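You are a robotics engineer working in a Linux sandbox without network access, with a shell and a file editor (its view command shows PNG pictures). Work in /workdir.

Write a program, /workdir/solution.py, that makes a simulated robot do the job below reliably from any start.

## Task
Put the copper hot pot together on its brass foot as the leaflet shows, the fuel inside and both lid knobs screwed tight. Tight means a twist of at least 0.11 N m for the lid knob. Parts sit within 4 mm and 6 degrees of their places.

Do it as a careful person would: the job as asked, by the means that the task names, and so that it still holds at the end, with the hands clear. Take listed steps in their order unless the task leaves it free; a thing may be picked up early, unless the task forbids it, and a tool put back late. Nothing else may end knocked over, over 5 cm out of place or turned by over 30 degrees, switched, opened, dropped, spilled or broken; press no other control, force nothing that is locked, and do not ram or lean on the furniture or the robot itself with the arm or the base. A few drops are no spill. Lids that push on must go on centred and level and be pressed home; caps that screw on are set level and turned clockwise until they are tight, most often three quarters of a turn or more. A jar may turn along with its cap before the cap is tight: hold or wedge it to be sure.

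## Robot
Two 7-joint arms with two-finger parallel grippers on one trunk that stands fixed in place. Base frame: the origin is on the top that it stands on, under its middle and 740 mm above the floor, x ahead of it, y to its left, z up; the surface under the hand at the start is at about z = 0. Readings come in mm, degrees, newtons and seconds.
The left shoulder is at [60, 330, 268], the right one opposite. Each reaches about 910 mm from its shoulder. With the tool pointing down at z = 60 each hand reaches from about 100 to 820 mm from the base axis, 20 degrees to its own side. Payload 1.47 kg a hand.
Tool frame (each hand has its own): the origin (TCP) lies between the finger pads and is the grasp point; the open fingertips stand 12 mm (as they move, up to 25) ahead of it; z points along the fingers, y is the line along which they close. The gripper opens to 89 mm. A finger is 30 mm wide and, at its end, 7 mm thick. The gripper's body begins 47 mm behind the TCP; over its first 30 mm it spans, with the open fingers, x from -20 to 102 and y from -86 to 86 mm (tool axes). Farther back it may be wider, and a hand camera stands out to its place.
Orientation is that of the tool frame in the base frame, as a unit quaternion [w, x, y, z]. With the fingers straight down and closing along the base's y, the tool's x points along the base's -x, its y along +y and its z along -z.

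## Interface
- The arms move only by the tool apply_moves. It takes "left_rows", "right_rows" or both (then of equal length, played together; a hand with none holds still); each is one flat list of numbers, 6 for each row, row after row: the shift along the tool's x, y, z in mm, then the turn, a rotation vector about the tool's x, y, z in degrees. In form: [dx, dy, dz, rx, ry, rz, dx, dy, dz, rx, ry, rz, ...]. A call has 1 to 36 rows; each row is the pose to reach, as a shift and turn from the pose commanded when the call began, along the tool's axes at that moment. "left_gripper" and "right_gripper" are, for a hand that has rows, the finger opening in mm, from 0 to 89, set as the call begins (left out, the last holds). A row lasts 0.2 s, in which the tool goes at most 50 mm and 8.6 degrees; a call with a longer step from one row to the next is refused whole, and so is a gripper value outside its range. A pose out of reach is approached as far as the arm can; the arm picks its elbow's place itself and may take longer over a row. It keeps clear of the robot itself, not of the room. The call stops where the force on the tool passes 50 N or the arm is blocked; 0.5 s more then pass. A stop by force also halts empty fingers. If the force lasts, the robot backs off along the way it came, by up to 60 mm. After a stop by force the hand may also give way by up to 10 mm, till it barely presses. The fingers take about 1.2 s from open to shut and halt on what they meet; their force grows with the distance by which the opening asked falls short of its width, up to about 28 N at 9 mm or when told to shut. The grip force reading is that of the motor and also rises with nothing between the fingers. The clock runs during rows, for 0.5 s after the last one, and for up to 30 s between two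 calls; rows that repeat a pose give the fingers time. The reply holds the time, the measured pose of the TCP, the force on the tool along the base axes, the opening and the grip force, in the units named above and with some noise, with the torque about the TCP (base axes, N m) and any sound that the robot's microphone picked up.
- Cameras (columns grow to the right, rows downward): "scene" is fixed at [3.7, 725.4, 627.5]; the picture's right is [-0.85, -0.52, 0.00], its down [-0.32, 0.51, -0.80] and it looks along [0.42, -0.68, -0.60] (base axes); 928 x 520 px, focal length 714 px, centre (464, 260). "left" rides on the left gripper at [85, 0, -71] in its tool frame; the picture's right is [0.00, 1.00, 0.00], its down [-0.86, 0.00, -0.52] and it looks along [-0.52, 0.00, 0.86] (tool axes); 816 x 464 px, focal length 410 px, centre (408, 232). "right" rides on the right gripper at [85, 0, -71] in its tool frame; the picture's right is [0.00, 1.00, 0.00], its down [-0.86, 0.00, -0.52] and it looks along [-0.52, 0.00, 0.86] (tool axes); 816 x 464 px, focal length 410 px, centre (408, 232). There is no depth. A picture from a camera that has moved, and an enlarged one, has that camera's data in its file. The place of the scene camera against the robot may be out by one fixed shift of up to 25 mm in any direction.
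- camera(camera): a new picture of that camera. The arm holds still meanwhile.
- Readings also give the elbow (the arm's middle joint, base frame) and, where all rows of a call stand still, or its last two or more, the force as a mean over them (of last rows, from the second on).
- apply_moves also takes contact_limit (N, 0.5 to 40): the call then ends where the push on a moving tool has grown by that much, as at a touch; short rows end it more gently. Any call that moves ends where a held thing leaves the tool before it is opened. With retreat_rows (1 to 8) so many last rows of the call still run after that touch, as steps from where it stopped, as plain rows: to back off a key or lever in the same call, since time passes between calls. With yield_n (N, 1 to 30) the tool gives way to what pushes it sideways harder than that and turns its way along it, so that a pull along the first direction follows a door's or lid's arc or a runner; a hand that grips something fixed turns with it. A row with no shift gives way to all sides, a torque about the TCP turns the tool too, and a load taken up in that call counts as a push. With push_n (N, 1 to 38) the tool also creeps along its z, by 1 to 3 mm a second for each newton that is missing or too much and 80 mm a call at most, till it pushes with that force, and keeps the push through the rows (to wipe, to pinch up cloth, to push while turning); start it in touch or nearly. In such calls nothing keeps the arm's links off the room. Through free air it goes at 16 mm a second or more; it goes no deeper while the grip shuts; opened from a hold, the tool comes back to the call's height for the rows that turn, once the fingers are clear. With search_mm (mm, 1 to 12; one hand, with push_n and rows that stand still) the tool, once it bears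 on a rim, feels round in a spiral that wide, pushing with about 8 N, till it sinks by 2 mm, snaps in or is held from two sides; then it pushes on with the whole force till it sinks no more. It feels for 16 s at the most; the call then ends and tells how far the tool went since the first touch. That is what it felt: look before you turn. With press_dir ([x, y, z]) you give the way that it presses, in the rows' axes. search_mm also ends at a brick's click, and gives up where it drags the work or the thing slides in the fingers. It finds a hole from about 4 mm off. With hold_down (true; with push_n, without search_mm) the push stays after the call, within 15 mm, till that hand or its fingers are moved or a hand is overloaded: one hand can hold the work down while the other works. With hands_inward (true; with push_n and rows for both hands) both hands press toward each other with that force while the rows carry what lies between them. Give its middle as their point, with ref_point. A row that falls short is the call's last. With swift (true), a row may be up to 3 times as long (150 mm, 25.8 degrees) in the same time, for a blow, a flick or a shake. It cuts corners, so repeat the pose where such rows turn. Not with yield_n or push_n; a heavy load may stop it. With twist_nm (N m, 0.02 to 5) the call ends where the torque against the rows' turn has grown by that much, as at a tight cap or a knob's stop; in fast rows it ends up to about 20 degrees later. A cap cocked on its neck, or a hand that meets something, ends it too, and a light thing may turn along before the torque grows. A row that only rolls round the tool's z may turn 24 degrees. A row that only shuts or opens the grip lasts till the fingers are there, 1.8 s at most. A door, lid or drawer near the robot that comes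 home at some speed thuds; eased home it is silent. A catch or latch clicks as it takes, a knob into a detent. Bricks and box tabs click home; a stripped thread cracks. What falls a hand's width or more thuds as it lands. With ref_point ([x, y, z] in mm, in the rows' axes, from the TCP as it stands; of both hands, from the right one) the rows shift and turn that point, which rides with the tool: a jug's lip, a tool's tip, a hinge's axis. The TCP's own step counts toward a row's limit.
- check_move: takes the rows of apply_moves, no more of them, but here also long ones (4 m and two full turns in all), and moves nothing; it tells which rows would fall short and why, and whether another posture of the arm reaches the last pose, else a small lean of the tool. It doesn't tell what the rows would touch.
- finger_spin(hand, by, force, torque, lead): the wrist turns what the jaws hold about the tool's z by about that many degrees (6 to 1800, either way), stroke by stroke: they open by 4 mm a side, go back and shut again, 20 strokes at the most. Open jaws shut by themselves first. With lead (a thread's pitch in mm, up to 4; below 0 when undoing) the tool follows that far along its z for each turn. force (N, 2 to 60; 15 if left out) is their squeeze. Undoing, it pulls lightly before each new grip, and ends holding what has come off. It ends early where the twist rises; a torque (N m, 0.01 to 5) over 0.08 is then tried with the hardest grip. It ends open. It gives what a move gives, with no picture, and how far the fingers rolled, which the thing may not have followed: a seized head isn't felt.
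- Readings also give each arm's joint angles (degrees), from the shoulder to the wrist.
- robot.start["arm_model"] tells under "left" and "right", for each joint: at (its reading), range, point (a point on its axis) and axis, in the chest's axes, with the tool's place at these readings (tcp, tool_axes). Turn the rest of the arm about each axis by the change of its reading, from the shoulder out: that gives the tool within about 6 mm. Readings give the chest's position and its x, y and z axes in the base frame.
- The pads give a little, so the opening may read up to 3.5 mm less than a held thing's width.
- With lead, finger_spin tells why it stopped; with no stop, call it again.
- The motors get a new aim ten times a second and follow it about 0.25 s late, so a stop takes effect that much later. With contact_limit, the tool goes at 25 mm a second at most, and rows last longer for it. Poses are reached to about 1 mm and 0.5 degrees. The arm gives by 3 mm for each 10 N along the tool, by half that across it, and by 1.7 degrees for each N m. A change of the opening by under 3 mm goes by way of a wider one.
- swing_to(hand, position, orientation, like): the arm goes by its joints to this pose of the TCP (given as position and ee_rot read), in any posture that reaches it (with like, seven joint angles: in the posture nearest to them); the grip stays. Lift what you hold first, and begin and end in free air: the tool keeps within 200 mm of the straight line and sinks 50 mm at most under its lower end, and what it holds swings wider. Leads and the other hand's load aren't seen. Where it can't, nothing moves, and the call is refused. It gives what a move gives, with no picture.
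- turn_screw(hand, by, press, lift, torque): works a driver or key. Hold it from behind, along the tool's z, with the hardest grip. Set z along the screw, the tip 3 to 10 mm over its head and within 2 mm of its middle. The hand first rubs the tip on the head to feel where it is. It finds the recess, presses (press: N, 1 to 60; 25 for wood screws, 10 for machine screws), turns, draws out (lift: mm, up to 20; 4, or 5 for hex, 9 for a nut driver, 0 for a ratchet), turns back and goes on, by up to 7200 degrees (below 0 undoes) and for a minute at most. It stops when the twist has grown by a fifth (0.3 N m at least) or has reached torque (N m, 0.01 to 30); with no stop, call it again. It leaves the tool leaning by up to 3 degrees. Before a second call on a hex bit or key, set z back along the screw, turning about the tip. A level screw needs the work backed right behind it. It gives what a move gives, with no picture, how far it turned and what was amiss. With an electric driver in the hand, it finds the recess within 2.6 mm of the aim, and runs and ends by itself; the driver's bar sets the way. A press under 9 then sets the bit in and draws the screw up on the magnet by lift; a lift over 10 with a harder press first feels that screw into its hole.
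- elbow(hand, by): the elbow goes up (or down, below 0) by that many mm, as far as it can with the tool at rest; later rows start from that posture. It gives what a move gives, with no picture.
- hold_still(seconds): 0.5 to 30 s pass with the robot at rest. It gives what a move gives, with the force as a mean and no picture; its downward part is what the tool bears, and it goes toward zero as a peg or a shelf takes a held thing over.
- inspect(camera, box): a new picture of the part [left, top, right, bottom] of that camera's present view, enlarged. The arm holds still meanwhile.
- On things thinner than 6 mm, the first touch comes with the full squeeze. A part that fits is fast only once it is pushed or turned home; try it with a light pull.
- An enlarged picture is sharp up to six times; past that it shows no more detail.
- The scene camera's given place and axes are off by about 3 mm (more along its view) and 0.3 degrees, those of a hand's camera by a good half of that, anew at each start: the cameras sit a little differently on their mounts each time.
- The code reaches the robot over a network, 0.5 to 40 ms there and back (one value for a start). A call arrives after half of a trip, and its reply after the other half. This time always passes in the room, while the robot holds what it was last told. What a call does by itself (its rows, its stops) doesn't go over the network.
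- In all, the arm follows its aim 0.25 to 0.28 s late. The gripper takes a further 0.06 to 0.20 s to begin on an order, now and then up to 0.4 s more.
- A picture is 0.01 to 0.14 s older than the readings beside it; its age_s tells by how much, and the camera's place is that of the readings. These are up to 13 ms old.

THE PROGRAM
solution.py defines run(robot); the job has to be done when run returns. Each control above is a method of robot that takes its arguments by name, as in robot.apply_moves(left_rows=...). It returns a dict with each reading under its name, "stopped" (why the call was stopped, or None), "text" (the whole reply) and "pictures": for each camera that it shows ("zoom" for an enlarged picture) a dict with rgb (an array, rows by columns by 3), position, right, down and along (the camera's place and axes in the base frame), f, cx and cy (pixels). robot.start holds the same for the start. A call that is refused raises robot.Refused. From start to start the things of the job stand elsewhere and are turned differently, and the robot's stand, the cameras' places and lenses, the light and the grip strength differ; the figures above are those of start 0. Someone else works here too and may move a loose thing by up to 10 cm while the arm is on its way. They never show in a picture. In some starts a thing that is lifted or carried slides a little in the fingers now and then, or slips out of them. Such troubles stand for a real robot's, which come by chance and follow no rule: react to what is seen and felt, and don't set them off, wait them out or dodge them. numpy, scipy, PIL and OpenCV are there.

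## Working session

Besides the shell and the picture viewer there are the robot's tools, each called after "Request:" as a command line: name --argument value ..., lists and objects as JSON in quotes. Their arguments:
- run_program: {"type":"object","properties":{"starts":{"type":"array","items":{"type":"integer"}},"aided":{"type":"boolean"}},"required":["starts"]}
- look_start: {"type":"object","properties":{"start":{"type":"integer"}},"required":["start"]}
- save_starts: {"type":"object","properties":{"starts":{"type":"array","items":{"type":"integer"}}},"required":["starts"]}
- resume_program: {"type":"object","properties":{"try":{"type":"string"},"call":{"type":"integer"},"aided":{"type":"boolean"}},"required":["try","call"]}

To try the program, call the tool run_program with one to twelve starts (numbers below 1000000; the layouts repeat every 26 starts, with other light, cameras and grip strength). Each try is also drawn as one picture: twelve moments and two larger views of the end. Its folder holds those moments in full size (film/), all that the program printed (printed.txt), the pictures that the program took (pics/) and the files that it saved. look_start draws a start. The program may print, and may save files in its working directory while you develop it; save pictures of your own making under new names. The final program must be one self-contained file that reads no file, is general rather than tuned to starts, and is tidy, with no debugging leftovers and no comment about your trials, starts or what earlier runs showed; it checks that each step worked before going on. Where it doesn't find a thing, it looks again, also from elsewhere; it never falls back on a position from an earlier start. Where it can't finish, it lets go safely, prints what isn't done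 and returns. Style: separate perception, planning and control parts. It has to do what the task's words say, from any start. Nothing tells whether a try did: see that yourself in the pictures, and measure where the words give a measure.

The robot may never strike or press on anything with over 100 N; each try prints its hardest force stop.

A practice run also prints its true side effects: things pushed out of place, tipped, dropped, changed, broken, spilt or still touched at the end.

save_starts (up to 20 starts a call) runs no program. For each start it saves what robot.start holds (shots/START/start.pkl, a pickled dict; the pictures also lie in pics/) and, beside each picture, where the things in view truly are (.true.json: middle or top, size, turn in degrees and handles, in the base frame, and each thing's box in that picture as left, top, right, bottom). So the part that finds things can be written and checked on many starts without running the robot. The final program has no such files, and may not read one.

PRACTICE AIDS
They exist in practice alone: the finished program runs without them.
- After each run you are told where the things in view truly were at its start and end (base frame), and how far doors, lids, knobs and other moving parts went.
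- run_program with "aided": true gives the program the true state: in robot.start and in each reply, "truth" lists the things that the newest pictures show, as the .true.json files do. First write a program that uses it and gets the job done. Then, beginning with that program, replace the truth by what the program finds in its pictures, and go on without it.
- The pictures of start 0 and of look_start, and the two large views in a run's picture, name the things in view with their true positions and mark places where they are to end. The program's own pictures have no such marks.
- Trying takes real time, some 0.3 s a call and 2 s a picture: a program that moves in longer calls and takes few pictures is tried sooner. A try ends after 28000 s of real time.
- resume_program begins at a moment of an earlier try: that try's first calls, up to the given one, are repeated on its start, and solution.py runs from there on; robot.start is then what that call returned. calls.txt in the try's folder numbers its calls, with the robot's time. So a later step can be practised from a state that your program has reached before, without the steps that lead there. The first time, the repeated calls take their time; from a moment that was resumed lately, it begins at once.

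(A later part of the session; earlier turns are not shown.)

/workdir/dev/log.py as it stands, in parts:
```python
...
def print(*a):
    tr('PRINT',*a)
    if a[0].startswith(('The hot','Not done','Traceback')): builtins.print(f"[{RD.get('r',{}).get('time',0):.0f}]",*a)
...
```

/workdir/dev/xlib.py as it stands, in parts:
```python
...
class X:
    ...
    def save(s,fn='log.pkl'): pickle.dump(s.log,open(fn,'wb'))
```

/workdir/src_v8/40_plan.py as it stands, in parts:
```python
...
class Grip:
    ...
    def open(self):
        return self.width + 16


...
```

Request:
run_program --starts '[4004,4005,4006,4007,4008,4009,4010,4011,4012,4013,4014,4015]'

```text
start 4004: the program ran to its end; ended at 668 s after 552 calls; force stops 0; side effects: none; picture: runs/040_start4004/film.png
truly, at the start (base frame, mm): brass foot middle [190.0, 57.0, 7.0], turned -102.0 degrees; fuel cup middle [440.0, 10.0, 11.0], turned -129.0 degrees; fuel tablet middle [453.0, 141.0, 9.0], turned 174.0 degrees; vented stand middle [453.0, 333.0, 29.0], turned 91.0 degrees; copper bowl middle [288.0, 282.0, 38.0], turned -179.0 degrees; copper chimney middle [347.0, 126.0, 35.0], turned 37.0 degrees; ring lid middle [278.0, -136.0, 16.0], turned -88.0 degrees; brass damper middle [413.0, -218.0, 16.0], turned -106.0 degrees; lid knob middle [399.0, -69.0, 13.0], turned 67.0 degrees; lid knob middle [352.0, 50.0, 13.0], turned -157.0 degrees; copper pot leaflet middle [632.0, 48.0, 133.0], turned -89.0 degrees; bitter melon ring middle [375.0, 508.0, 13.0], turned 141.0 degrees; pierced corn round middle [375.0, 582.0, 17.0], turned 141.0 degrees; slotted divider middle [346.0, -386.0, 37.0], turned 0.0 degrees; food tray middle [266.0, 545.0, 6.0], turned -90.0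 degrees; slotted divider middle [346.0, -422.0, 37.0], turned 0.0 degrees
truly, at the end (base frame, mm): brass foot middle [190.0, 57.0, 7.0], turned -102.0 degrees; copper bowl middle [192.0, 56.0, 94.0], turned -168.0 degrees; copper chimney middle [192.0, 56.0, 153.0], turned 5.0 degrees; ring lid middle [191.0, 57.0, 122.0], turned -167.0 degrees; brass damper middle [190.0, 56.0, 196.0], turned -106.0 degrees; lid knob middle [255.0, 71.0, 128.0], turned -156.0 degrees; lid knob middle [128.0, 43.0, 128.0], turned 33.0 degrees; bitter melon ring middle [229.0, 508.0, 13.0], turned 107.0 degrees; food tray middle [266.0, 545.0, 6.0], turned -90.0 degrees; slotted divider middle [346.0, -492.0, 37.0], turned 0.0 degrees; square pot middle [346.0, -675.0, 32.0], turned -90.0 degrees; bitter melon ring middle [303.0, 508.0, 13.0], turned 124.0 degrees; pierced corn round middle [375.0, 582.0, 17.0], turned 141.0 degrees; slotted divider middle [346.0, -456.0, 37.0], turned 0.0 degrees; bitter melon ring middle [375.0, 508.0, 13.0], turned 141.0 degrees; slotted divider middle [346.0, -422.0, 37.0], turned 0.0 degrees
Setback: stopped in row 3 (right hand): the held thing left the tool.
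Setback: stopped in row 2 (right hand): the held thing left the tool.
The fuel cup is fitted.
The fuel tablet is fitted.
The vented stand is fitted.
The copper bowl is fitted.
The copper chimney is fitted.
The ring lid is fitted.
The knob is tight at 0.17 N m.
The lid knob is fitted.
Setback: stopped in row 15 (left hand): the held thing left the tool.
The knob is tight at 0.19 N m.
The lid knob is fitted.
The brass damper is fitted.
The hot pot is together.

start 4005: the program ran to its end; ended at 657 s after 538 calls; force stops 0; side effects: none; picture: runs/040_start4005/film.png
truly, at the start (base frame, mm): brass foot middle [269.0, 268.0, 7.0], turned -97.0 degrees; fuel cup middle [231.0, 438.0, 11.0], turned -178.0 degrees; fuel tablet middle [416.0, 515.0, 9.0], turned 31.0 degrees; vented stand middle [372.0, 628.0, 29.0], turned 83.0 degrees; copper bowl middle [172.0, 602.0, 38.0], turned -24.0 degrees; copper chimney middle [358.0, 418.0, 35.0], turned 81.0 degrees; ring lid middle [201.0, 57.0, 16.0], turned 26.0 degrees; brass damper middle [412.0, 94.0, 16.0], turned -31.0 degrees; lid knob middle [473.0, 421.0, 13.0], turned 127.0 degrees; lid knob middle [559.0, 83.0, 13.0], turned -118.0 degrees; bitter melon ring middle [156.0, 808.0, 13.0], turned 90.0 degrees; slotted divider middle [346.0, -86.0, 37.0], turned 0.0 degrees; slotted divider middle [346.0, -121.0, 37.0], turned 0.0 degrees; pierced corn round middle [156.0, 882.0, 17.0], turned 90.0 degrees; bitter melon ring middle [229.0, 808.0, 13.0], turned 107.0 degrees; slotted divider middle [346.0, -156.0, 37.0], turned 0.0 degrees
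truly, at the end (base frame, mm): brass foot middle [269.0, 268.0, 7.0], turned -97.0 degrees; vented stand middle [270.0, 268.0, 35.0], turned 95.0 degrees; copper bowl middle [270.0, 267.0, 94.0], turned -111.0 degrees; copper chimney middle [269.0, 268.0, 153.0], turned 46.0 degrees; ring lid middle [269.0, 267.0, 122.0], turned 67.0 degrees; brass damper middle [270.0, 269.0, 196.0], turned -16.0 degrees; lid knob middle [244.0, 207.0, 128.0], turned -108.0 degrees; lid knob middle [294.0, 327.0, 128.0], turned 110.0 degrees; bitter melon ring middle [229.0, 808.0, 13.0], turned 107.0 degrees; bitter melon ring middle [302.0, 808.0, 13.0], turned 124.0 degrees; bitter melon ring middle [375.0, 808.0, 13.0], turned 141.0 degrees; food tray middle [266.0, 845.0, 6.0], turned -90.0 degrees; square pot middle [346.0, -375.0, 32.0], turned -90.0 degrees
The fuel cup is fitted.
The fuel tablet is fitted.
The vented stand is fitted.
The copper bowl is fitted.
The copper chimney is fitted.
The ring lid is fitted.
The knob is tight at 0.27 N m.
The lid knob is fitted.
Setback: stopped in row 16 (left hand): the held thing left the tool.
The knob is tight at 0.24 N m.
The lid knob is fitted.
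The brass damper is fitted.
The hot pot is together.

start 4006: the program ran to its end; ended at 872 s after 742 calls; force stops 0; side effects: none; picture: runs/040_start4006/film.png
truly, at the start (base frame, mm): brass foot middle [222.0, 370.0, 7.0], turned -99.0 degrees; fuel cup middle [406.0, 488.0, 11.0], turned 89.0 degrees; fuel tablet middle [396.0, 355.0, 9.0], turned -126.0 degrees; vented stand middle [403.0, 587.0, 29.0], turned 81.0 degrees; copper bowl middle [221.0, 584.0, 38.0], turned -155.0 degrees; copper chimney middle [422.0, 273.0, 35.0], turned 111.0 degrees; ring lid middle [180.0, 165.0, 16.0], turned 90.0 degrees; brass damper middle [307.0, 122.0, 16.0], turned -167.0 degrees; lid knob middle [370.0, 24.0, 13.0], turned 65.0 degrees; lid knob middle [310.0, 214.0, 13.0], turned 13.0 degrees; slotted divider middle [296.0, -86.0, 37.0], turned 0.0 degrees; slotted divider middle [296.0, -122.0, 37.0], turned 0.0 degrees; copper pot leaflet middle [577.0, 363.0, 133.0], turned -91.0 degrees; slotted divider middle [296.0, -156.0, 37.0], turned 0.0 degrees; divider rack middle [296.0, -139.0, 14.0], turned -90.0 degrees; slotted divider middle [296.0, -192.0, 37.0], turned 0.0 degrees
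truly, at the end (base frame, mm): brass foot middle [223.0, 370.0, 7.0], turned -99.0 degrees; fuel cup middle [223.0, 371.0, 17.0], turned 179.0 degrees; vented stand middle [223.0, 370.0, 35.0], turned 64.0 degrees; copper bowl middle [224.0, 371.0, 94.0], turned 106.0 degrees; copper chimney middle [223.0, 371.0, 153.0], turned 142.0 degrees; ring lid middle [223.0, 371.0, 122.0], turned 106.0 degrees; brass damper middle [224.0, 371.0, 196.0], turned -107.0 degrees; lid knob middle [205.0, 434.0, 128.0], turned -69.0 degrees; lid knob middle [241.0, 309.0, 128.0], turned 26.0 degrees; bitter melon ring middle [253.0, 808.0, 13.0], turned 124.0 degrees; bitter melon ring middle [179.0, 808.0, 13.0], turned 107.0 degrees; bitter melon ring middle [325.0, 808.0, 13.0], turned 141.0 degrees; bitter melon ring middle [107.0, 808.0, 13.0], turned 90.0 degrees; food tray middle [216.0, 845.0, 6.0], turned -90.0 degrees; square pot middle [296.0, -375.0, 32.0], turned -90.0 degrees; pierced corn round middle [253.0, 882.0, 17.0], turned 124.0 degrees
Setback: the arm fell short.
The fuel cup is fitted.
Setback: stopped in row 7 (left hand): the held thing left the tool.
The fuel tablet stopped 17.3 mm over its seat.
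The fuel tablet is fitted.
The vented stand is fitted.
The copper bowl is fitted.
The copper chimney is fitted.
The ring lid is fitted.
The knob is tight at 0.18 N m.
The lid knob is fitted.
Setback: stopped in row 7 (left hand): the held thing left the tool.
Moving the lid knob to a free place; it is tilted by 42 degrees.
The lid knob is not where it was.
Moving the lid knob to a free place; it is tilted by 91 degrees.
The knob is tight at 0.20 N m.
The lid knob is fitted.
The brass damper is fitted.
The hot pot is together.

start 4007: the program ran to its end; ended at 590 s after 469 calls; force stops 0; side effects: none; picture: runs/040_start4007/film.png
truly, at the start (base frame, mm): brass foot middle [221.0, 383.0, 7.0], turned -93.0 degrees; fuel cup middle [379.0, 562.0, 11.0], turned 75.0 degrees; fuel tablet middle [253.0, 549.0, 9.0], turned -2.0 degrees; vented stand middle [408.0, 670.0, 29.0], turned 82.0 degrees; copper bowl middle [101.0, 591.0, 38.0], turned 121.0 degrees; copper chimney middle [340.0, 235.0, 35.0], turned -25.0 degrees; ring lid middle [201.0, 90.0, 16.0], turned -180.0 degrees; brass damper middle [441.0, 216.0, 16.0], turned -79.0 degrees; lid knob middle [376.0, 435.0, 13.0], turned -94.0 degrees; lid knob middle [358.0, 115.0, 13.0], turned -82.0 degrees; slotted divider middle [296.0, -36.0, 37.0], turned 0.0 degrees; bitter melon ring middle [106.0, 858.0, 13.0], turned 90.0 degrees; slotted divider middle [296.0, -71.0, 37.0], turned 0.0 degrees; bitter melon ring middle [179.0, 858.0, 13.0], turned 107.0 degrees; slotted divider middle [296.0, -106.0, 37.0], turned 0.0 degrees; pierced corn round middle [106.0, 932.0, 17.0], turned 90.0 degrees
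truly, at the end (base frame, mm): brass foot middle [221.0, 383.0, 7.0], turned -93.0 degrees; fuel cup middle [221.0, 382.0, 17.0], turned 105.0 degrees; vented stand middle [222.0, 382.0, 35.0], turned -158.0 degrees; copper bowl middle [223.0, 381.0, 94.0], turned 106.0 degrees; copper chimney middle [223.0, 381.0, 153.0], turned 5.0 degrees; ring lid middle [222.0, 380.0, 122.0], turned -76.0 degrees; brass damper middle [223.0, 381.0, 196.0], turned -49.0 degrees; lid knob middle [238.0, 317.0, 128.0], turned 146.0 degrees; lid knob middle [206.0, 443.0, 128.0], turned 79.0 degrees; square pot middle [296.0, -325.0, 32.0], turned -90.0 degrees
Setback: the arm fell short.
The fuel cup is fitted.
The fuel tablet is fitted.
The vented stand is fitted.
The copper bowl is fitted.
The copper chimney is fitted.
The ring lid is fitted.
The knob is tight at 0.19 N m.
The lid knob is fitted.
The knob is tight at 0.19 N m.
The lid knob is fitted.
The brass damper is fitted.
The hot pot is together.

start 4008: the program ran to its end; ended at 581 s after 461 calls; force stops 0; side effects: none; picture: runs/040_start4008/film.png
truly, at the start (base frame, mm): brass foot middle [222.0, 51.0, 7.0], turned 161.0 degrees; fuel cup middle [387.0, 238.0, 11.0], turned 6.0 degrees; fuel tablet middle [488.0, -118.0, 9.0], turned 90.0 degrees; vented stand middle [461.0, 337.0, 29.0], turned 89.0 degrees; copper bowl middle [226.0, 259.0, 38.0], turned 14.0 degrees; copper chimney middle [385.0, 103.0, 35.0], turned -5.0 degrees; ring lid middle [327.0, -240.0, 16.0], turned -59.0 degrees; brass damper middle [370.0, -13.0, 16.0], turned -4.0 degrees; lid knob middle [551.0, -204.0, 13.0], turned -3.0 degrees; lid knob middle [435.0, 34.0, 13.0], turned -34.0 degrees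; slotted divider middle [346.0, -386.0, 37.0], turned 0.0 degrees; slotted divider middle [346.0, -421.0, 37.0], turned 0.0 degrees; slotted divider middle [346.0, -456.0, 37.0], turned 0.0 degrees; copper pot leaflet middle [629.0, 84.0, 133.0], turned -88.0 degrees; divider rack middle [346.0, -439.0, 14.0], turned -90.0 degrees; slotted divider middle [346.0, -491.0, 37.0], turned 0.0 degrees
truly, at the end (base frame, mm): brass foot middle [222.0, 51.0, 7.0], turned 161.0 degrees; vented stand middle [223.0, 50.0, 35.0], turned 30.0 degrees; copper bowl middle [223.0, 49.0, 94.0], turned 43.0 degrees; copper chimney middle [223.0, 48.0, 153.0], turned -36.0 degrees; ring lid middle [222.0, 49.0, 122.0], turned -137.0 degrees; brass damper middle [222.0, 49.0, 196.0], turned -17.0 degrees; lid knob middle [270.0, 93.0, 128.0], turned -20.0 degrees; lid knob middle [175.0, 4.0, 128.0], turned -79.0 degrees; pierced corn round middle [156.0, 582.0, 17.0], turned 90.0 degrees; pierced corn round middle [302.0, 582.0, 17.0], turned 124.0 degrees; bitter melon ring middle [229.0, 508.0, 13.0], turned 107.0 degrees; food tray middle [266.0, 545.0, 6.0], turned -90.0 degrees; slotted divider middle [346.0, -491.0, 37.0], turned 0.0 degrees; square pot middle [346.0, -675.0, 32.0], turned -90.0 degrees; bitter melon ring middle [156.0, 508.0, 13.0], turned 90.0 degrees; bitter melon ring middle [302.0, 508.0, 13.0], turned 124.0 degrees
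The fuel cup is fitted.
The fuel tablet is fitted.
The vented stand is fitted.
The copper bowl is fitted.
The copper chimney is fitted.
The ring lid is fitted.
The knob is tight at 0.17 N m.
The lid knob is fitted.
The knob is tight at 0.17 N m.
The lid knob is fitted.
The brass damper is fitted.
The hot pot is together.

start 4009: the program ran to its end; ended at 604 s after 486 calls; force stops 0; side effects: none; picture: runs/040_start4009/film.png
truly, at the start (base frame, mm): brass foot middle [277.0, 83.0, 7.0], turned -68.0 degrees; fuel cup middle [425.0, 227.0, 11.0], turned 103.0 degrees; fuel tablet middle [466.0, 154.0, 9.0], turned -178.0 degrees; vented stand middle [454.0, 322.0, 29.0], turned 87.0 degrees; copper bowl middle [245.0, 307.0, 38.0], turned 32.0 degrees; copper chimney middle [436.0, -27.0, 35.0], turned 44.0 degrees; ring lid middle [288.0, -118.0, 16.0], turned -86.0 degrees; brass damper middle [427.0, -152.0, 16.0], turned -71.0 degrees; lid knob middle [494.0, -136.0, 13.0], turned -95.0 degrees; lid knob middle [455.0, -291.0, 13.0], turned 43.0 degrees; bitter melon ring middle [375.0, 508.0, 13.0], turned 141.0 degrees; bitter melon ring middle [303.0, 508.0, 13.0], turned 124.0 degrees; copper pot leaflet middle [635.0, 82.0, 133.0], turned -88.0 degrees; slotted divider middle [346.0, -386.0, 37.0], turned 0.0 degrees; bitter melon ring middle [229.0, 508.0, 13.0], turned 107.0 degrees; slotted divider middle [346.0, -422.0, 37.0], turned 0.0 degrees
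truly, at the end (base frame, mm): brass foot middle [277.0, 83.0, 7.0], turned -68.0 degrees; fuel cup middle [277.0, 83.0, 17.0], turned 73.0 degrees; fuel tablet middle [277.0, 83.0, 19.0], turned 168.0 degrees; vented stand middle [277.0, 82.0, 35.0], turned 39.0 degrees; copper bowl middle [277.0, 81.0, 94.0], turned -35.0 degrees; copper chimney middle [277.0, 81.0, 153.0], turned 39.0 degrees; ring lid middle [277.0, 81.0, 122.0], turned -35.0 degrees; brass damper middle [276.0, 82.0, 196.0], turned -41.0 degrees; lid knob middle [223.0, 118.0, 128.0], turned 120.0 degrees; lid knob middle [330.0, 44.0, 128.0], turned 4.0 degrees; pierced corn round middle [229.0, 582.0, 17.0], turned 107.0 degrees; pierced corn round middle [157.0, 582.0, 17.0], turned 90.0 degrees; pierced corn round middle [303.0, 582.0, 17.0], turned 124.0 degrees; pierced lotus slice middle [208.0, 695.0, 12.0], turned 141.0 degrees; bitter melon ring middle [229.0, 508.0, 13.0], turned 107.0 degrees; fish cake tube middle [131.0, 695.0, 17.0], turned 141.0 degrees
The fuel cup is fitted.
The fuel tablet is fitted.
The vented stand is fitted.
The copper bowl is fitted.
The copper chimney is fitted.
The ring lid is fitted.
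The knob is tight at 0.18 N m.
The lid knob is fitted.
The knob is tight at 0.29 N m.
The lid knob is fitted.
The brass damper is fitted.
The hot pot is together.

start 4010: the program ran to its end; ended at 734 s after 583 calls; force stops 0; side effects: none; picture: runs/040_start4010/film.png
truly, at the start (base frame, mm): brass foot middle [234.0, 46.0, 7.0], turned 76.0 degrees; fuel cup middle [468.0, 159.0, 11.0], turned 68.0 degrees; fuel tablet middle [422.0, 84.0, 9.0], turned 87.0 degrees; vented stand middle [442.0, 308.0, 29.0], turned -77.0 degrees; copper bowl middle [237.0, 261.0, 38.0], turned 166.0 degrees; copper chimney middle [559.0, -226.0, 35.0], turned -97.0 degrees; ring lid middle [271.0, -211.0, 16.0], turned 97.0 degrees; brass damper middle [430.0, -69.0, 16.0], turned 176.0 degrees; lid knob middle [418.0, -1.0, 13.0], turned -82.0 degrees; lid knob middle [347.0, -90.0, 13.0], turned -169.0 degrees; copper pot leaflet middle [630.0, 70.0, 133.0], turned -90.0 degrees; bitter melon ring middle [375.0, 508.0, 13.0], turned 141.0 degrees; slotted divider middle [346.0, -386.0, 37.0], turned 0.0 degrees; bitter melon ring middle [302.0, 508.0, 13.0], turned 124.0 degrees; slotted divider middle [346.0, -421.0, 37.0], turned 0.0 degrees
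truly, at the end (base frame, mm): brass foot middle [234.0, 46.0, 7.0], turned 76.0 degrees; copper bowl middle [233.0, 45.0, 94.0], turned -148.0 degrees; copper chimney middle [233.0, 45.0, 153.0], turned -32.0 degrees; ring lid middle [232.0, 46.0, 122.0], turned -146.0 degrees; brass damper middle [234.0, 45.0, 196.0], turned 162.0 degrees; lid knob middle [286.0, 82.0, 128.0], turned -75.0 degrees; lid knob middle [178.0, 9.0, 128.0], turned 7.0 degrees; pierced corn round middle [229.0, 582.0, 17.0], turned 107.0 degrees; pierced corn round middle [302.0, 582.0, 17.0], turned 124.0 degrees; bitter melon ring middle [229.0, 508.0, 13.0], turned 107.0 degrees; food tray middle [266.0, 545.0, 6.0], turned -90.0 degrees; slotted divider middle [346.0, -491.0, 37.0], turned 0.0 degrees; square pot middle [346.0, -675.0, 32.0], turned -90.0 degrees; bitter melon ring middle [156.0, 508.0, 13.0], turned 90.0 degrees; bitter melon ring middle [302.0, 508.0, 13.0], turned 124.0 degrees; pierced corn round middle [375.0, 582.0, 17.0], turned 141.0 degrees
Setback: stopped in row 14 (left hand): the held thing left the tool.
The fuel cup is fitted.
The fuel tablet is fitted.
The vented stand is fitted.
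The copper bowl stopped 3.0 mm over its seat.
The copper bowl is fitted.
Setback: stopped in row 11 (right hand): the held thing left the tool.
The copper chimney is fitted.
The ring lid is fitted.
The knob is tight at 0.17 N m.
The lid knob is fitted.
Setback: stopped in row 10 (left hand): the held thing left the tool.
Moving the lid knob to a free place; it is tilted by 91 degrees.
The knob is tight at 0.17 N m.
The lid knob is fitted.
The brass damper is fitted.
The hot pot is together.

start 4011: the program ran to its end; ended at 593 s after 480 calls; force stops 0; side effects: none; picture: runs/040_start4011/film.png
truly, at the start (base frame, mm): brass foot middle [298.0, 70.0, 7.0], turned -90.0 degrees; fuel cup middle [464.0, 164.0, 11.0], turned -126.0 degrees; fuel tablet middle [445.0, 85.0, 9.0], turned 79.0 degrees; vented stand middle [446.0, 288.0, 29.0], turned 77.0 degrees; copper bowl middle [243.0, 268.0, 38.0], turned -24.0 degrees; copper chimney middle [368.0, -93.0, 35.0], turned -29.0 degrees; ring lid middle [188.0, -128.0, 16.0], turned -12.0 degrees; brass damper middle [479.0, -26.0, 16.0], turned -70.0 degrees; lid knob middle [524.0, -196.0, 13.0], turned -146.0 degrees; lid knob middle [400.0, -199.0, 13.0], turned 146.0 degrees; copper pot leaflet middle [635.0, 114.0, 133.0], turned -89.0 degrees; slotted divider middle [346.0, -386.0, 37.0], turned 0.0 degrees; slotted divider middle [346.0, -421.0, 37.0], turned 0.0 degrees; slotted divider middle [346.0, -456.0, 37.0], turned 0.0 degrees; divider rack middle [346.0, -439.0, 14.0], turned -90.0 degrees; bitter melon ring middle [375.0, 508.0, 13.0], turned 141.0 degrees
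truly, at the end (base frame, mm): brass foot middle [298.0, 70.0, 7.0], turned -90.0 degrees; fuel cup middle [298.0, 71.0, 17.0], turned -156.0 degrees; fuel tablet middle [298.0, 70.0, 19.0], turned 60.0 degrees; vented stand middle [298.0, 69.0, 35.0], turned 32.0 degrees; copper bowl middle [297.0, 68.0, 94.0], turned -32.0 degrees; copper chimney middle [297.0, 68.0, 153.0], turned -32.0 degrees; ring lid middle [297.0, 69.0, 122.0], turned -31.0 degrees; brass damper middle [296.0, 69.0, 196.0], turned -54.0 degrees; lid knob middle [352.0, 35.0, 128.0], turned 168.0 degrees; lid knob middle [241.0, 103.0, 128.0], turned 37.0 degrees; pierced corn round middle [229.0, 582.0, 17.0], turned 107.0 degrees; pierced corn round middle [156.0, 582.0, 17.0], turned 90.0 degrees; pierced corn round middle [302.0, 582.0, 17.0], turned 124.0 degrees; pierced lotus slice middle [208.0, 695.0, 12.0], turned 141.0 degrees; bitter melon ring middle [229.0, 508.0, 13.0], turned 107.0 degrees; fish cake tube middle [131.0, 695.0, 17.0], turned 141.0 degrees
The fuel cup is fitted.
The fuel tablet is fitted.
The vented stand is fitted.
The copper bowl is fitted.
The copper chimney is fitted.
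The ring lid is fitted.
The knob is tight at 0.19 N m.
The lid knob is fitted.
The knob is tight at 0.17 N m.
The lid knob is fitted.
The brass damper is fitted.
The hot pot is together.

start 4012: the program ran to its end; ended at 646 s after 501 calls; force stops 0; side effects: none; picture: runs/040_start4012/film.png
truly, at the start (base frame, mm): brass foot middle [265.0, 65.0, 7.0], turned -96.0 degrees; fuel cup middle [451.0, 179.0, 11.0], turned -111.0 degrees; fuel tablet middle [478.0, 71.0, 9.0], turned 83.0 degrees; vented stand middle [451.0, 286.0, 29.0], turned 104.0 degrees; copper bowl middle [272.0, 293.0, 38.0], turned -3.0 degrees; copper chimney middle [404.0, 101.0, 35.0], turned 90.0 degrees; ring lid middle [249.0, -245.0, 16.0], turned 73.0 degrees; brass damper middle [393.0, -30.0, 16.0], turned -180.0 degrees; lid knob middle [274.0, -94.0, 13.0], turned 54.0 degrees; lid knob middle [434.0, -302.0, 13.0], turned 166.0 degrees; copper pot leaflet middle [633.0, 52.0, 133.0], turned -91.0 degrees; slotted divider middle [346.0, -386.0, 37.0], turned 0.0 degrees; slotted divider middle [346.0, -422.0, 37.0], turned 0.0 degrees; bitter melon ring middle [375.0, 508.0, 13.0], turned 141.0 degrees; slotted divider middle [346.0, -456.0, 37.0], turned 0.0 degrees; divider rack middle [346.0, -439.0, 14.0], turned -90.0 degrees
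truly, at the end (base frame, mm): brass foot middle [265.0, 65.0, 7.0], turned -96.0 degrees; fuel cup middle [265.0, 65.0, 17.0], turned -141.0 degrees; vented stand middle [267.0, 64.0, 35.0], turned 59.0 degrees; copper bowl middle [266.0, 65.0, 94.0], turned -137.0 degrees; copper chimney middle [266.0, 65.0, 153.0], turned 74.0 degrees; ring lid middle [266.0, 65.0, 122.0], turned 43.0 degrees; brass damper middle [266.0, 66.0, 196.0], turned -179.0 degrees; lid knob middle [219.0, 20.0, 128.0], turned -12.0 degrees; lid knob middle [314.0, 109.0, 128.0], turned -152.0 degrees; square pot middle [346.0, -675.0, 32.0], turned -90.0 degrees; slotted divider middle [346.0, -492.0, 37.0], turned 0.0 degrees; slotted divider middle [346.0, -456.0, 37.0], turned 0.0 degrees; slotted divider middle [346.0, -422.0, 37.0], turned 0.0 degrees; divider rack middle [346.0, -439.0, 14.0], turned -90.0 degrees; slotted divider middle [346.0, -386.0, 37.0], turned 0.0 degrees
The fuel cup is fitted.
The fuel tablet is fitted.
The vented stand is fitted.
The copper bowl is fitted.
The copper chimney is fitted.
The ring lid is fitted.
The knob is tight at 0.17 N m.
The lid knob is fitted.
The knob is tight at 0.18 N m.
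The lid knob is fitted.
The brass damper is fitted.
The hot pot is together.

start 4013: the program ran to its end; ended at 614 s after 500 calls; force stops 0; side effects: none; picture: runs/040_start4013/film.png
truly, at the start (base frame, mm): brass foot middle [338.0, 256.0, 7.0], turned -92.0 degrees; fuel cup middle [482.0, 309.0, 11.0], turned 99.0 degrees; fuel tablet middle [353.0, 392.0, 9.0], turned -92.0 degrees; vented stand middle [403.0, 503.0, 29.0], turned 106.0 degrees; copper bowl middle [207.0, 546.0, 38.0], turned 160.0 degrees; copper chimney middle [238.0, 125.0, 35.0], turned -173.0 degrees; ring lid middle [330.0, -34.0, 16.0], turned -9.0 degrees; brass damper middle [313.0, 118.0, 16.0], turned 7.0 degrees; lid knob middle [456.0, -35.0, 13.0], turned -118.0 degrees; lid knob middle [390.0, 108.0, 13.0], turned -119.0 degrees; slotted divider middle [346.0, -186.0, 37.0], turned 0.0 degrees; copper pot leaflet middle [634.0, 278.0, 133.0], turned -91.0 degrees; slotted divider middle [346.0, -221.0, 37.0], turned 0.0 degrees; slotted divider middle [346.0, -256.0, 37.0], turned 0.0 degrees; divider rack middle [346.0, -239.0, 14.0], turned -90.0 degrees; slotted divider middle [346.0, -291.0, 37.0], turned 0.0 degrees
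truly, at the end (base frame, mm): brass foot middle [338.0, 256.0, 7.0], turned -92.0 degrees; fuel cup middle [339.0, 256.0, 17.0], turned 53.0 degrees; vented stand middle [339.0, 256.0, 35.0], turned 59.0 degrees; copper bowl middle [340.0, 255.0, 94.0], turned 74.0 degrees; copper chimney middle [339.0, 255.0, 153.0], turned -144.0 degrees; ring lid middle [339.0, 255.0, 122.0], turned 72.0 degrees; brass damper middle [339.0, 255.0, 196.0], turned 36.0 degrees; lid knob middle [359.0, 317.0, 128.0], turned -47.0 degrees; lid knob middle [319.0, 193.0, 128.0], turned 144.0 degrees; bitter melon ring middle [229.0, 708.0, 13.0], turned 107.0 degrees; bitter melon ring middle [156.0, 708.0, 13.0], turned 90.0 degrees; bitter melon ring middle [302.0, 708.0, 13.0], turned 124.0 degrees; food tray middle [266.0, 745.0, 6.0], turned -90.0 degrees; bitter melon ring middle [375.0, 708.0, 13.0], turned 141.0 degrees; square pot middle [346.0, -475.0, 32.0], turned -90.0 degrees
Setback: the fuel cup is no longer under the hand.
The fuel cup is not where it was.
The fuel cup is fitted.
The fuel tablet is fitted.
The vented stand is fitted.
The copper bowl is fitted.
The copper chimney is fitted.
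The ring lid is fitted.
The knob is tight at 0.18 N m.
The lid knob is fitted.
The knob is tight at 0.20 N m.
The lid knob is fitted.
The brass damper is fitted.
The hot pot is together.

start 4014: the program ran to its end; ended at 615 s after 473 calls; force stops 0; side effects: none; picture: runs/040_start4014/film.png
truly, at the start (base frame, mm): brass foot middle [140.0, -4.0, 7.0], turned -96.0 degrees; fuel cup middle [447.0, 176.0, 11.0], turned 82.0 degrees; fuel tablet middle [439.0, 89.0, 9.0], turned -61.0 degrees; vented stand middle [451.0, 323.0, 29.0], turned -10.0 degrees; copper bowl middle [262.0, 218.0, 38.0], turned 47.0 degrees; copper chimney middle [416.0, 6.0, 35.0], turned -141.0 degrees; ring lid middle [238.0, -210.0, 16.0], turned 82.0 degrees; brass damper middle [516.0, -292.0, 16.0], turned 61.0 degrees; lid knob middle [391.0, -233.0, 13.0], turned -152.0 degrees; lid knob middle [453.0, -111.0, 13.0], turned -170.0 degrees; copper pot leaflet middle [630.0, 70.0, 133.0], turned -90.0 degrees; slotted divider middle [346.0, -386.0, 37.0], turned 0.0 degrees; slotted divider middle [346.0, -421.0, 37.0], turned 0.0 degrees; slotted divider middle [346.0, -456.0, 37.0], turned 0.0 degrees; divider rack middle [346.0, -439.0, 14.0], turned -90.0 degrees; slotted divider middle [346.0, -491.0, 37.0], turned 0.0 degrees
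truly, at the end (base frame, mm): brass foot middle [140.0, -4.0, 7.0], turned -96.0 degrees; fuel cup middle [140.0, -4.0, 17.0], turned 67.0 degrees; vented stand middle [141.0, -5.0, 35.0], turned -89.0 degrees; copper bowl middle [139.0, -5.0, 94.0], turned -79.0 degrees; copper chimney middle [139.0, -5.0, 153.0], turned -175.0 degrees; ring lid middle [140.0, -5.0, 122.0], turned 103.0 degrees; brass damper middle [139.0, -4.0, 196.0], turned 136.0 degrees; lid knob middle [154.0, -69.0, 128.0], turned 171.0 degrees; pierced corn round middle [229.0, 582.0, 17.0], turned 107.0 degrees; pierced corn round middle [156.0, 582.0, 17.0], turned 90.0 degrees; pierced lotus slice middle [208.0, 695.0, 12.0], turned 141.0 degrees; bitter melon ring middle [229.0, 508.0, 13.0], turned 107.0 degrees; food tray middle [266.0, 545.0, 6.0], turned -90.0 degrees; bitter melon ring middle [156.0, 508.0, 13.0], turned 90.0 degrees; slotted divider middle [346.0, -491.0, 37.0], turned 0.0 degrees; square pot middle [346.0, -675.0, 32.0], turned -90.0 degrees
The fuel cup is fitted.
The fuel tablet is fitted.
The vented stand is fitted.
The copper bowl is fitted.
The copper chimney is fitted.
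The ring lid is fitted.
The knob is tight at 0.18 N m.
The lid knob is fitted.
The knob is tight at 0.18 N m.
The lid knob is fitted.
The brass damper is fitted.
The hot pot is together.

start 4015: the program ran to its end; ended at 619 s after 501 calls; force stops 0; side effects: none; picture: runs/040_start4015/film.png
truly, at the start (base frame, mm): brass foot middle [284.0, 268.0, 7.0], turned -97.0 degrees; fuel cup middle [441.0, 371.0, 11.0], turned 91.0 degrees; fuel tablet middle [421.0, 238.0, 9.0], turned -127.0 degrees; vented stand middle [421.0, 515.0, 29.0], turned 106.0 degrees; copper bowl middle [221.0, 490.0, 38.0], turned -125.0 degrees; copper chimney middle [424.0, 34.0, 35.0], turned 178.0 degrees; ring lid middle [262.0, 41.0, 16.0], turned 170.0 degrees; brass damper middle [454.0, 138.0, 16.0], turned -157.0 degrees; lid knob middle [444.0, -60.0, 13.0], turned 159.0 degrees; lid knob middle [532.0, 25.0, 13.0], turned -15.0 degrees; slotted divider middle [346.0, -186.0, 37.0], turned 0.0 degrees; bitter melon ring middle [375.0, 708.0, 13.0], turned 141.0 degrees; copper pot leaflet middle [630.0, 270.0, 133.0], turned -90.0 degrees; slotted divider middle [346.0, -222.0, 37.0], turned 0.0 degrees; slotted divider middle [346.0, -256.0, 37.0], turned 0.0 degrees; pierced corn round middle [375.0, 782.0, 17.0], turned 141.0 degrees
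truly, at the end (base frame, mm): brass foot middle [284.0, 268.0, 7.0], turned -97.0 degrees; fuel cup middle [285.0, 268.0, 17.0], turned 76.0 degrees; vented stand middle [285.0, 268.0, 35.0], turned 61.0 degrees; copper bowl middle [286.0, 268.0, 94.0], turned -107.0 degrees; copper chimney middle [286.0, 267.0, 153.0], turned -153.0 degrees; ring lid middle [285.0, 268.0, 122.0], turned -107.0 degrees; brass damper middle [286.0, 267.0, 196.0], turned -142.0 degrees; lid knob middle [303.0, 330.0, 128.0], turned -95.0 degrees; lid knob middle [266.0, 206.0, 128.0], turned 25.0 degrees; food tray middle [266.0, 745.0, 6.0], turned -90.0 degrees; bitter melon ring middle [375.0, 708.0, 13.0], turned 141.0 degrees; square pot middle [346.0, -475.0, 32.0], turned -90.0 degrees
The fuel cup is fitted.
The fuel tablet is fitted.
The vented stand is fitted.
The copper bowl is fitted.
The copper chimney is fitted.
The ring lid is fitted.
The knob is tight at 0.19 N m.
The lid knob is fitted.
The knob is tight at 0.19 N m.
The lid knob is fitted.
The brass damper is fitted.
The hot pot is together.
```

View /workdir/runs/040_start4014/film.png

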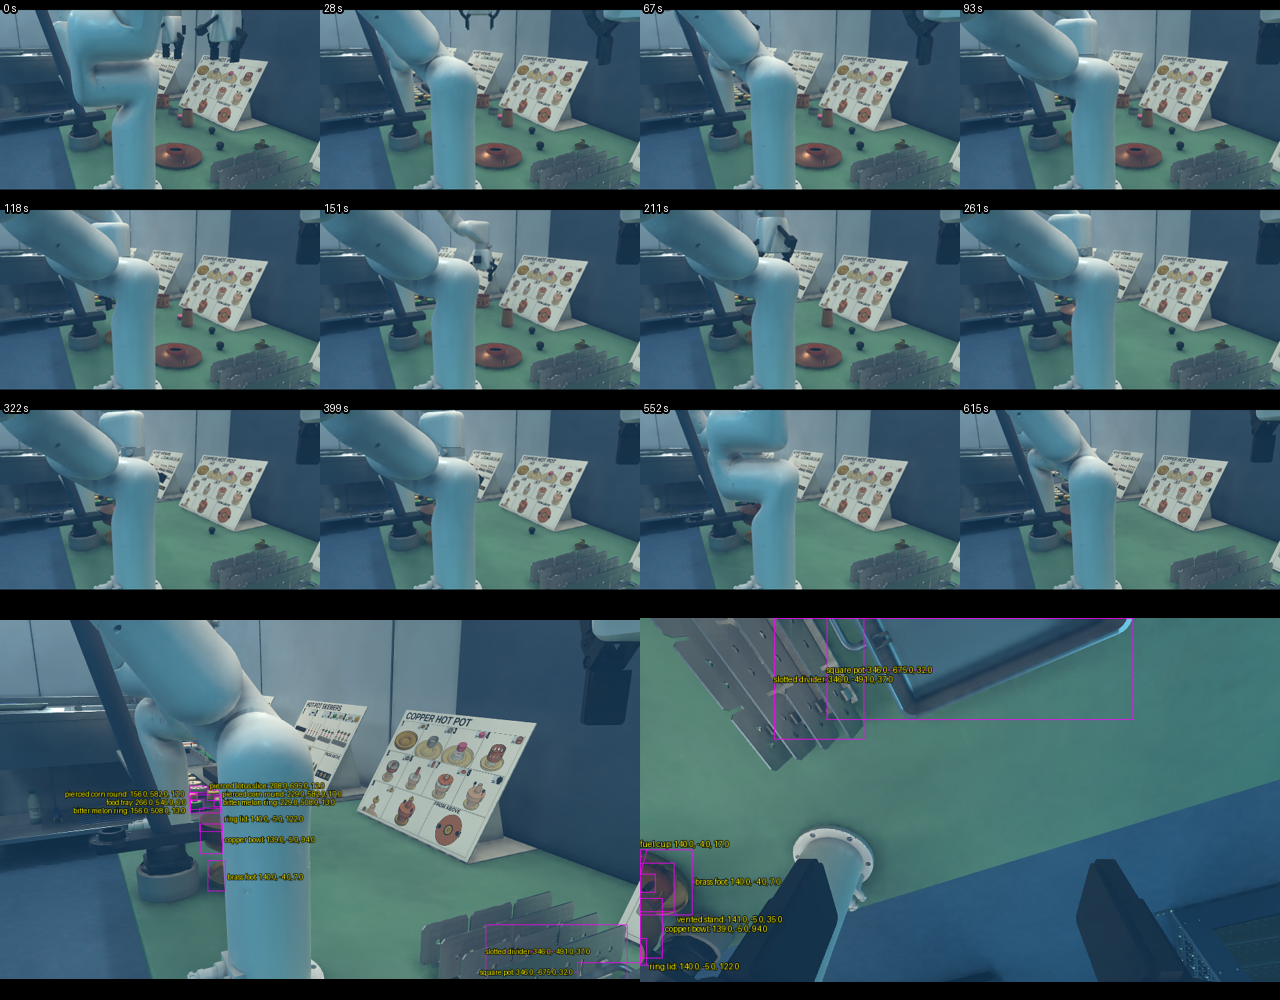

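View /workdir/runs/040_start4006/film.png

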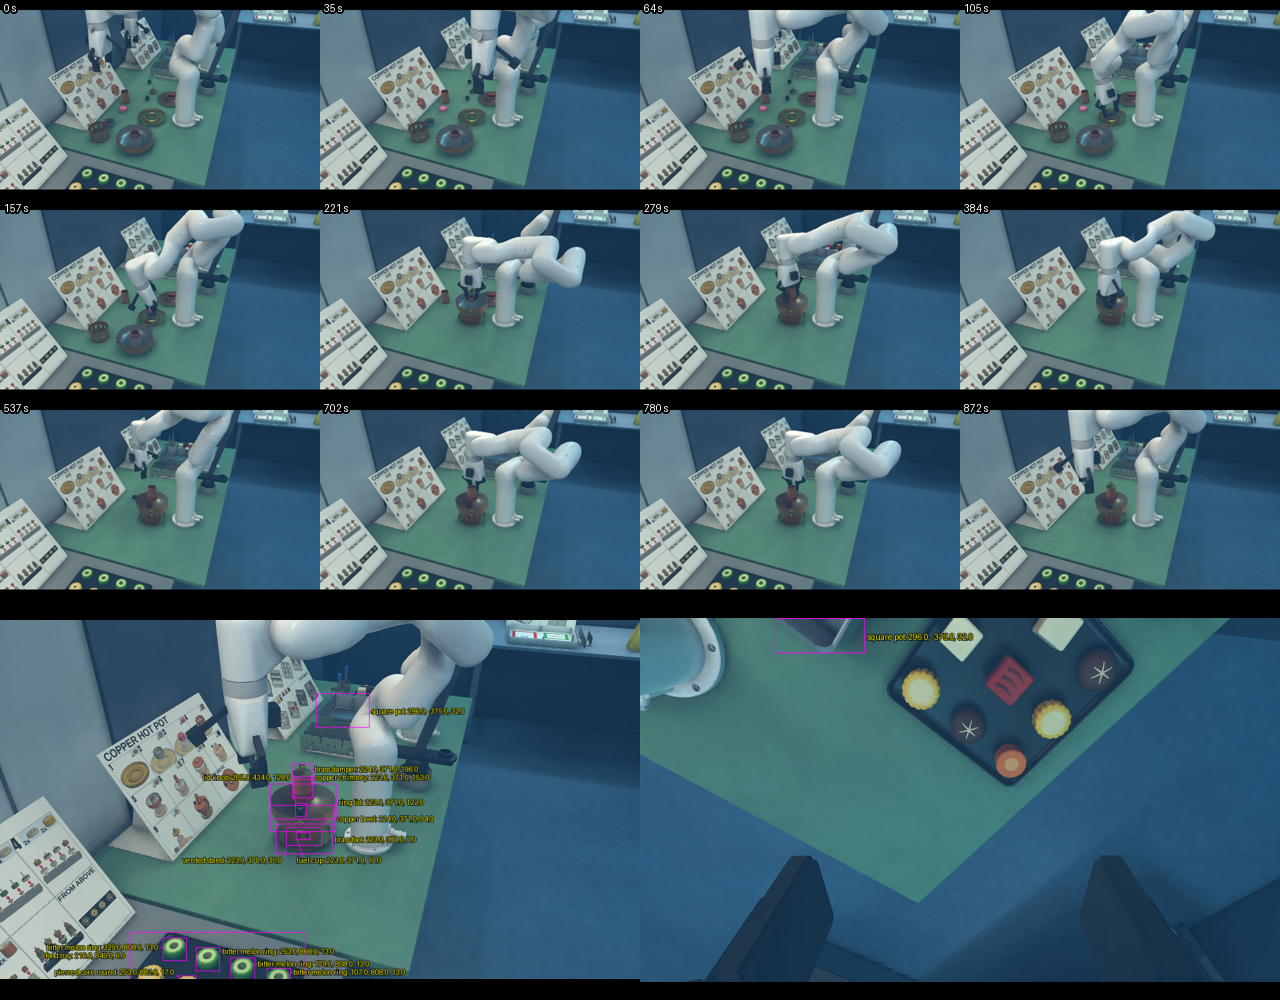

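```bash
cd /workdir; ls runs/040_start4014 runs/040_start4014/film; ls runs/040_start4014/pics | tail -8
```

```text
runs/040_start4014:
calls.txt
film
film.png
pics
printed.txt
solution.py

runs/040_start4014/film:
00_0s.png
01_28s.png
02_67s.png
03_93s.png
04_118s.png
05_151s.png
06_211s.png
07_261s.png
08_322s.png
09_399s.png
10_552s.png
11_615s.png
501_zoom.json
501_zoom.png
504_zoom.json
504_zoom.png
511_zoom.json
511_zoom.png
519_zoom.json
519_zoom.png
```

```bash
cd /workdir && python3 - <<'E'
from PIL import Image
import glob
fs=sorted(glob.glob('runs/040_start4014/pics/*.png'))
print(fs[-8:])
ims=[Image.open(f).convert('RGB').resize((612,348)) for f in (fs[-6],fs[-5],fs[-2],fs[-1])]
m=Image.new('RGB',(1224,696))
for i,im in enumerate(ims): m.paste(im,(612*(i%2),348*(i//2)))
m.save('v/end4014.png')
E
ls v/*.png | grep -i -E "leaf|sheet" | head
```

```text
['runs/040_start4014/pics/401_right.png', 'runs/040_start4014/pics/402_zoom.png', 'runs/040_start4014/pics/494_zoom.png', 'runs/040_start4014/pics/495_right.png', 'runs/040_start4014/pics/501_zoom.png', 'runs/040_start4014/pics/504_zoom.png', 'runs/040_start4014/pics/511_zoom.png', 'runs/040_start4014/pics/519_zoom.png']
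```

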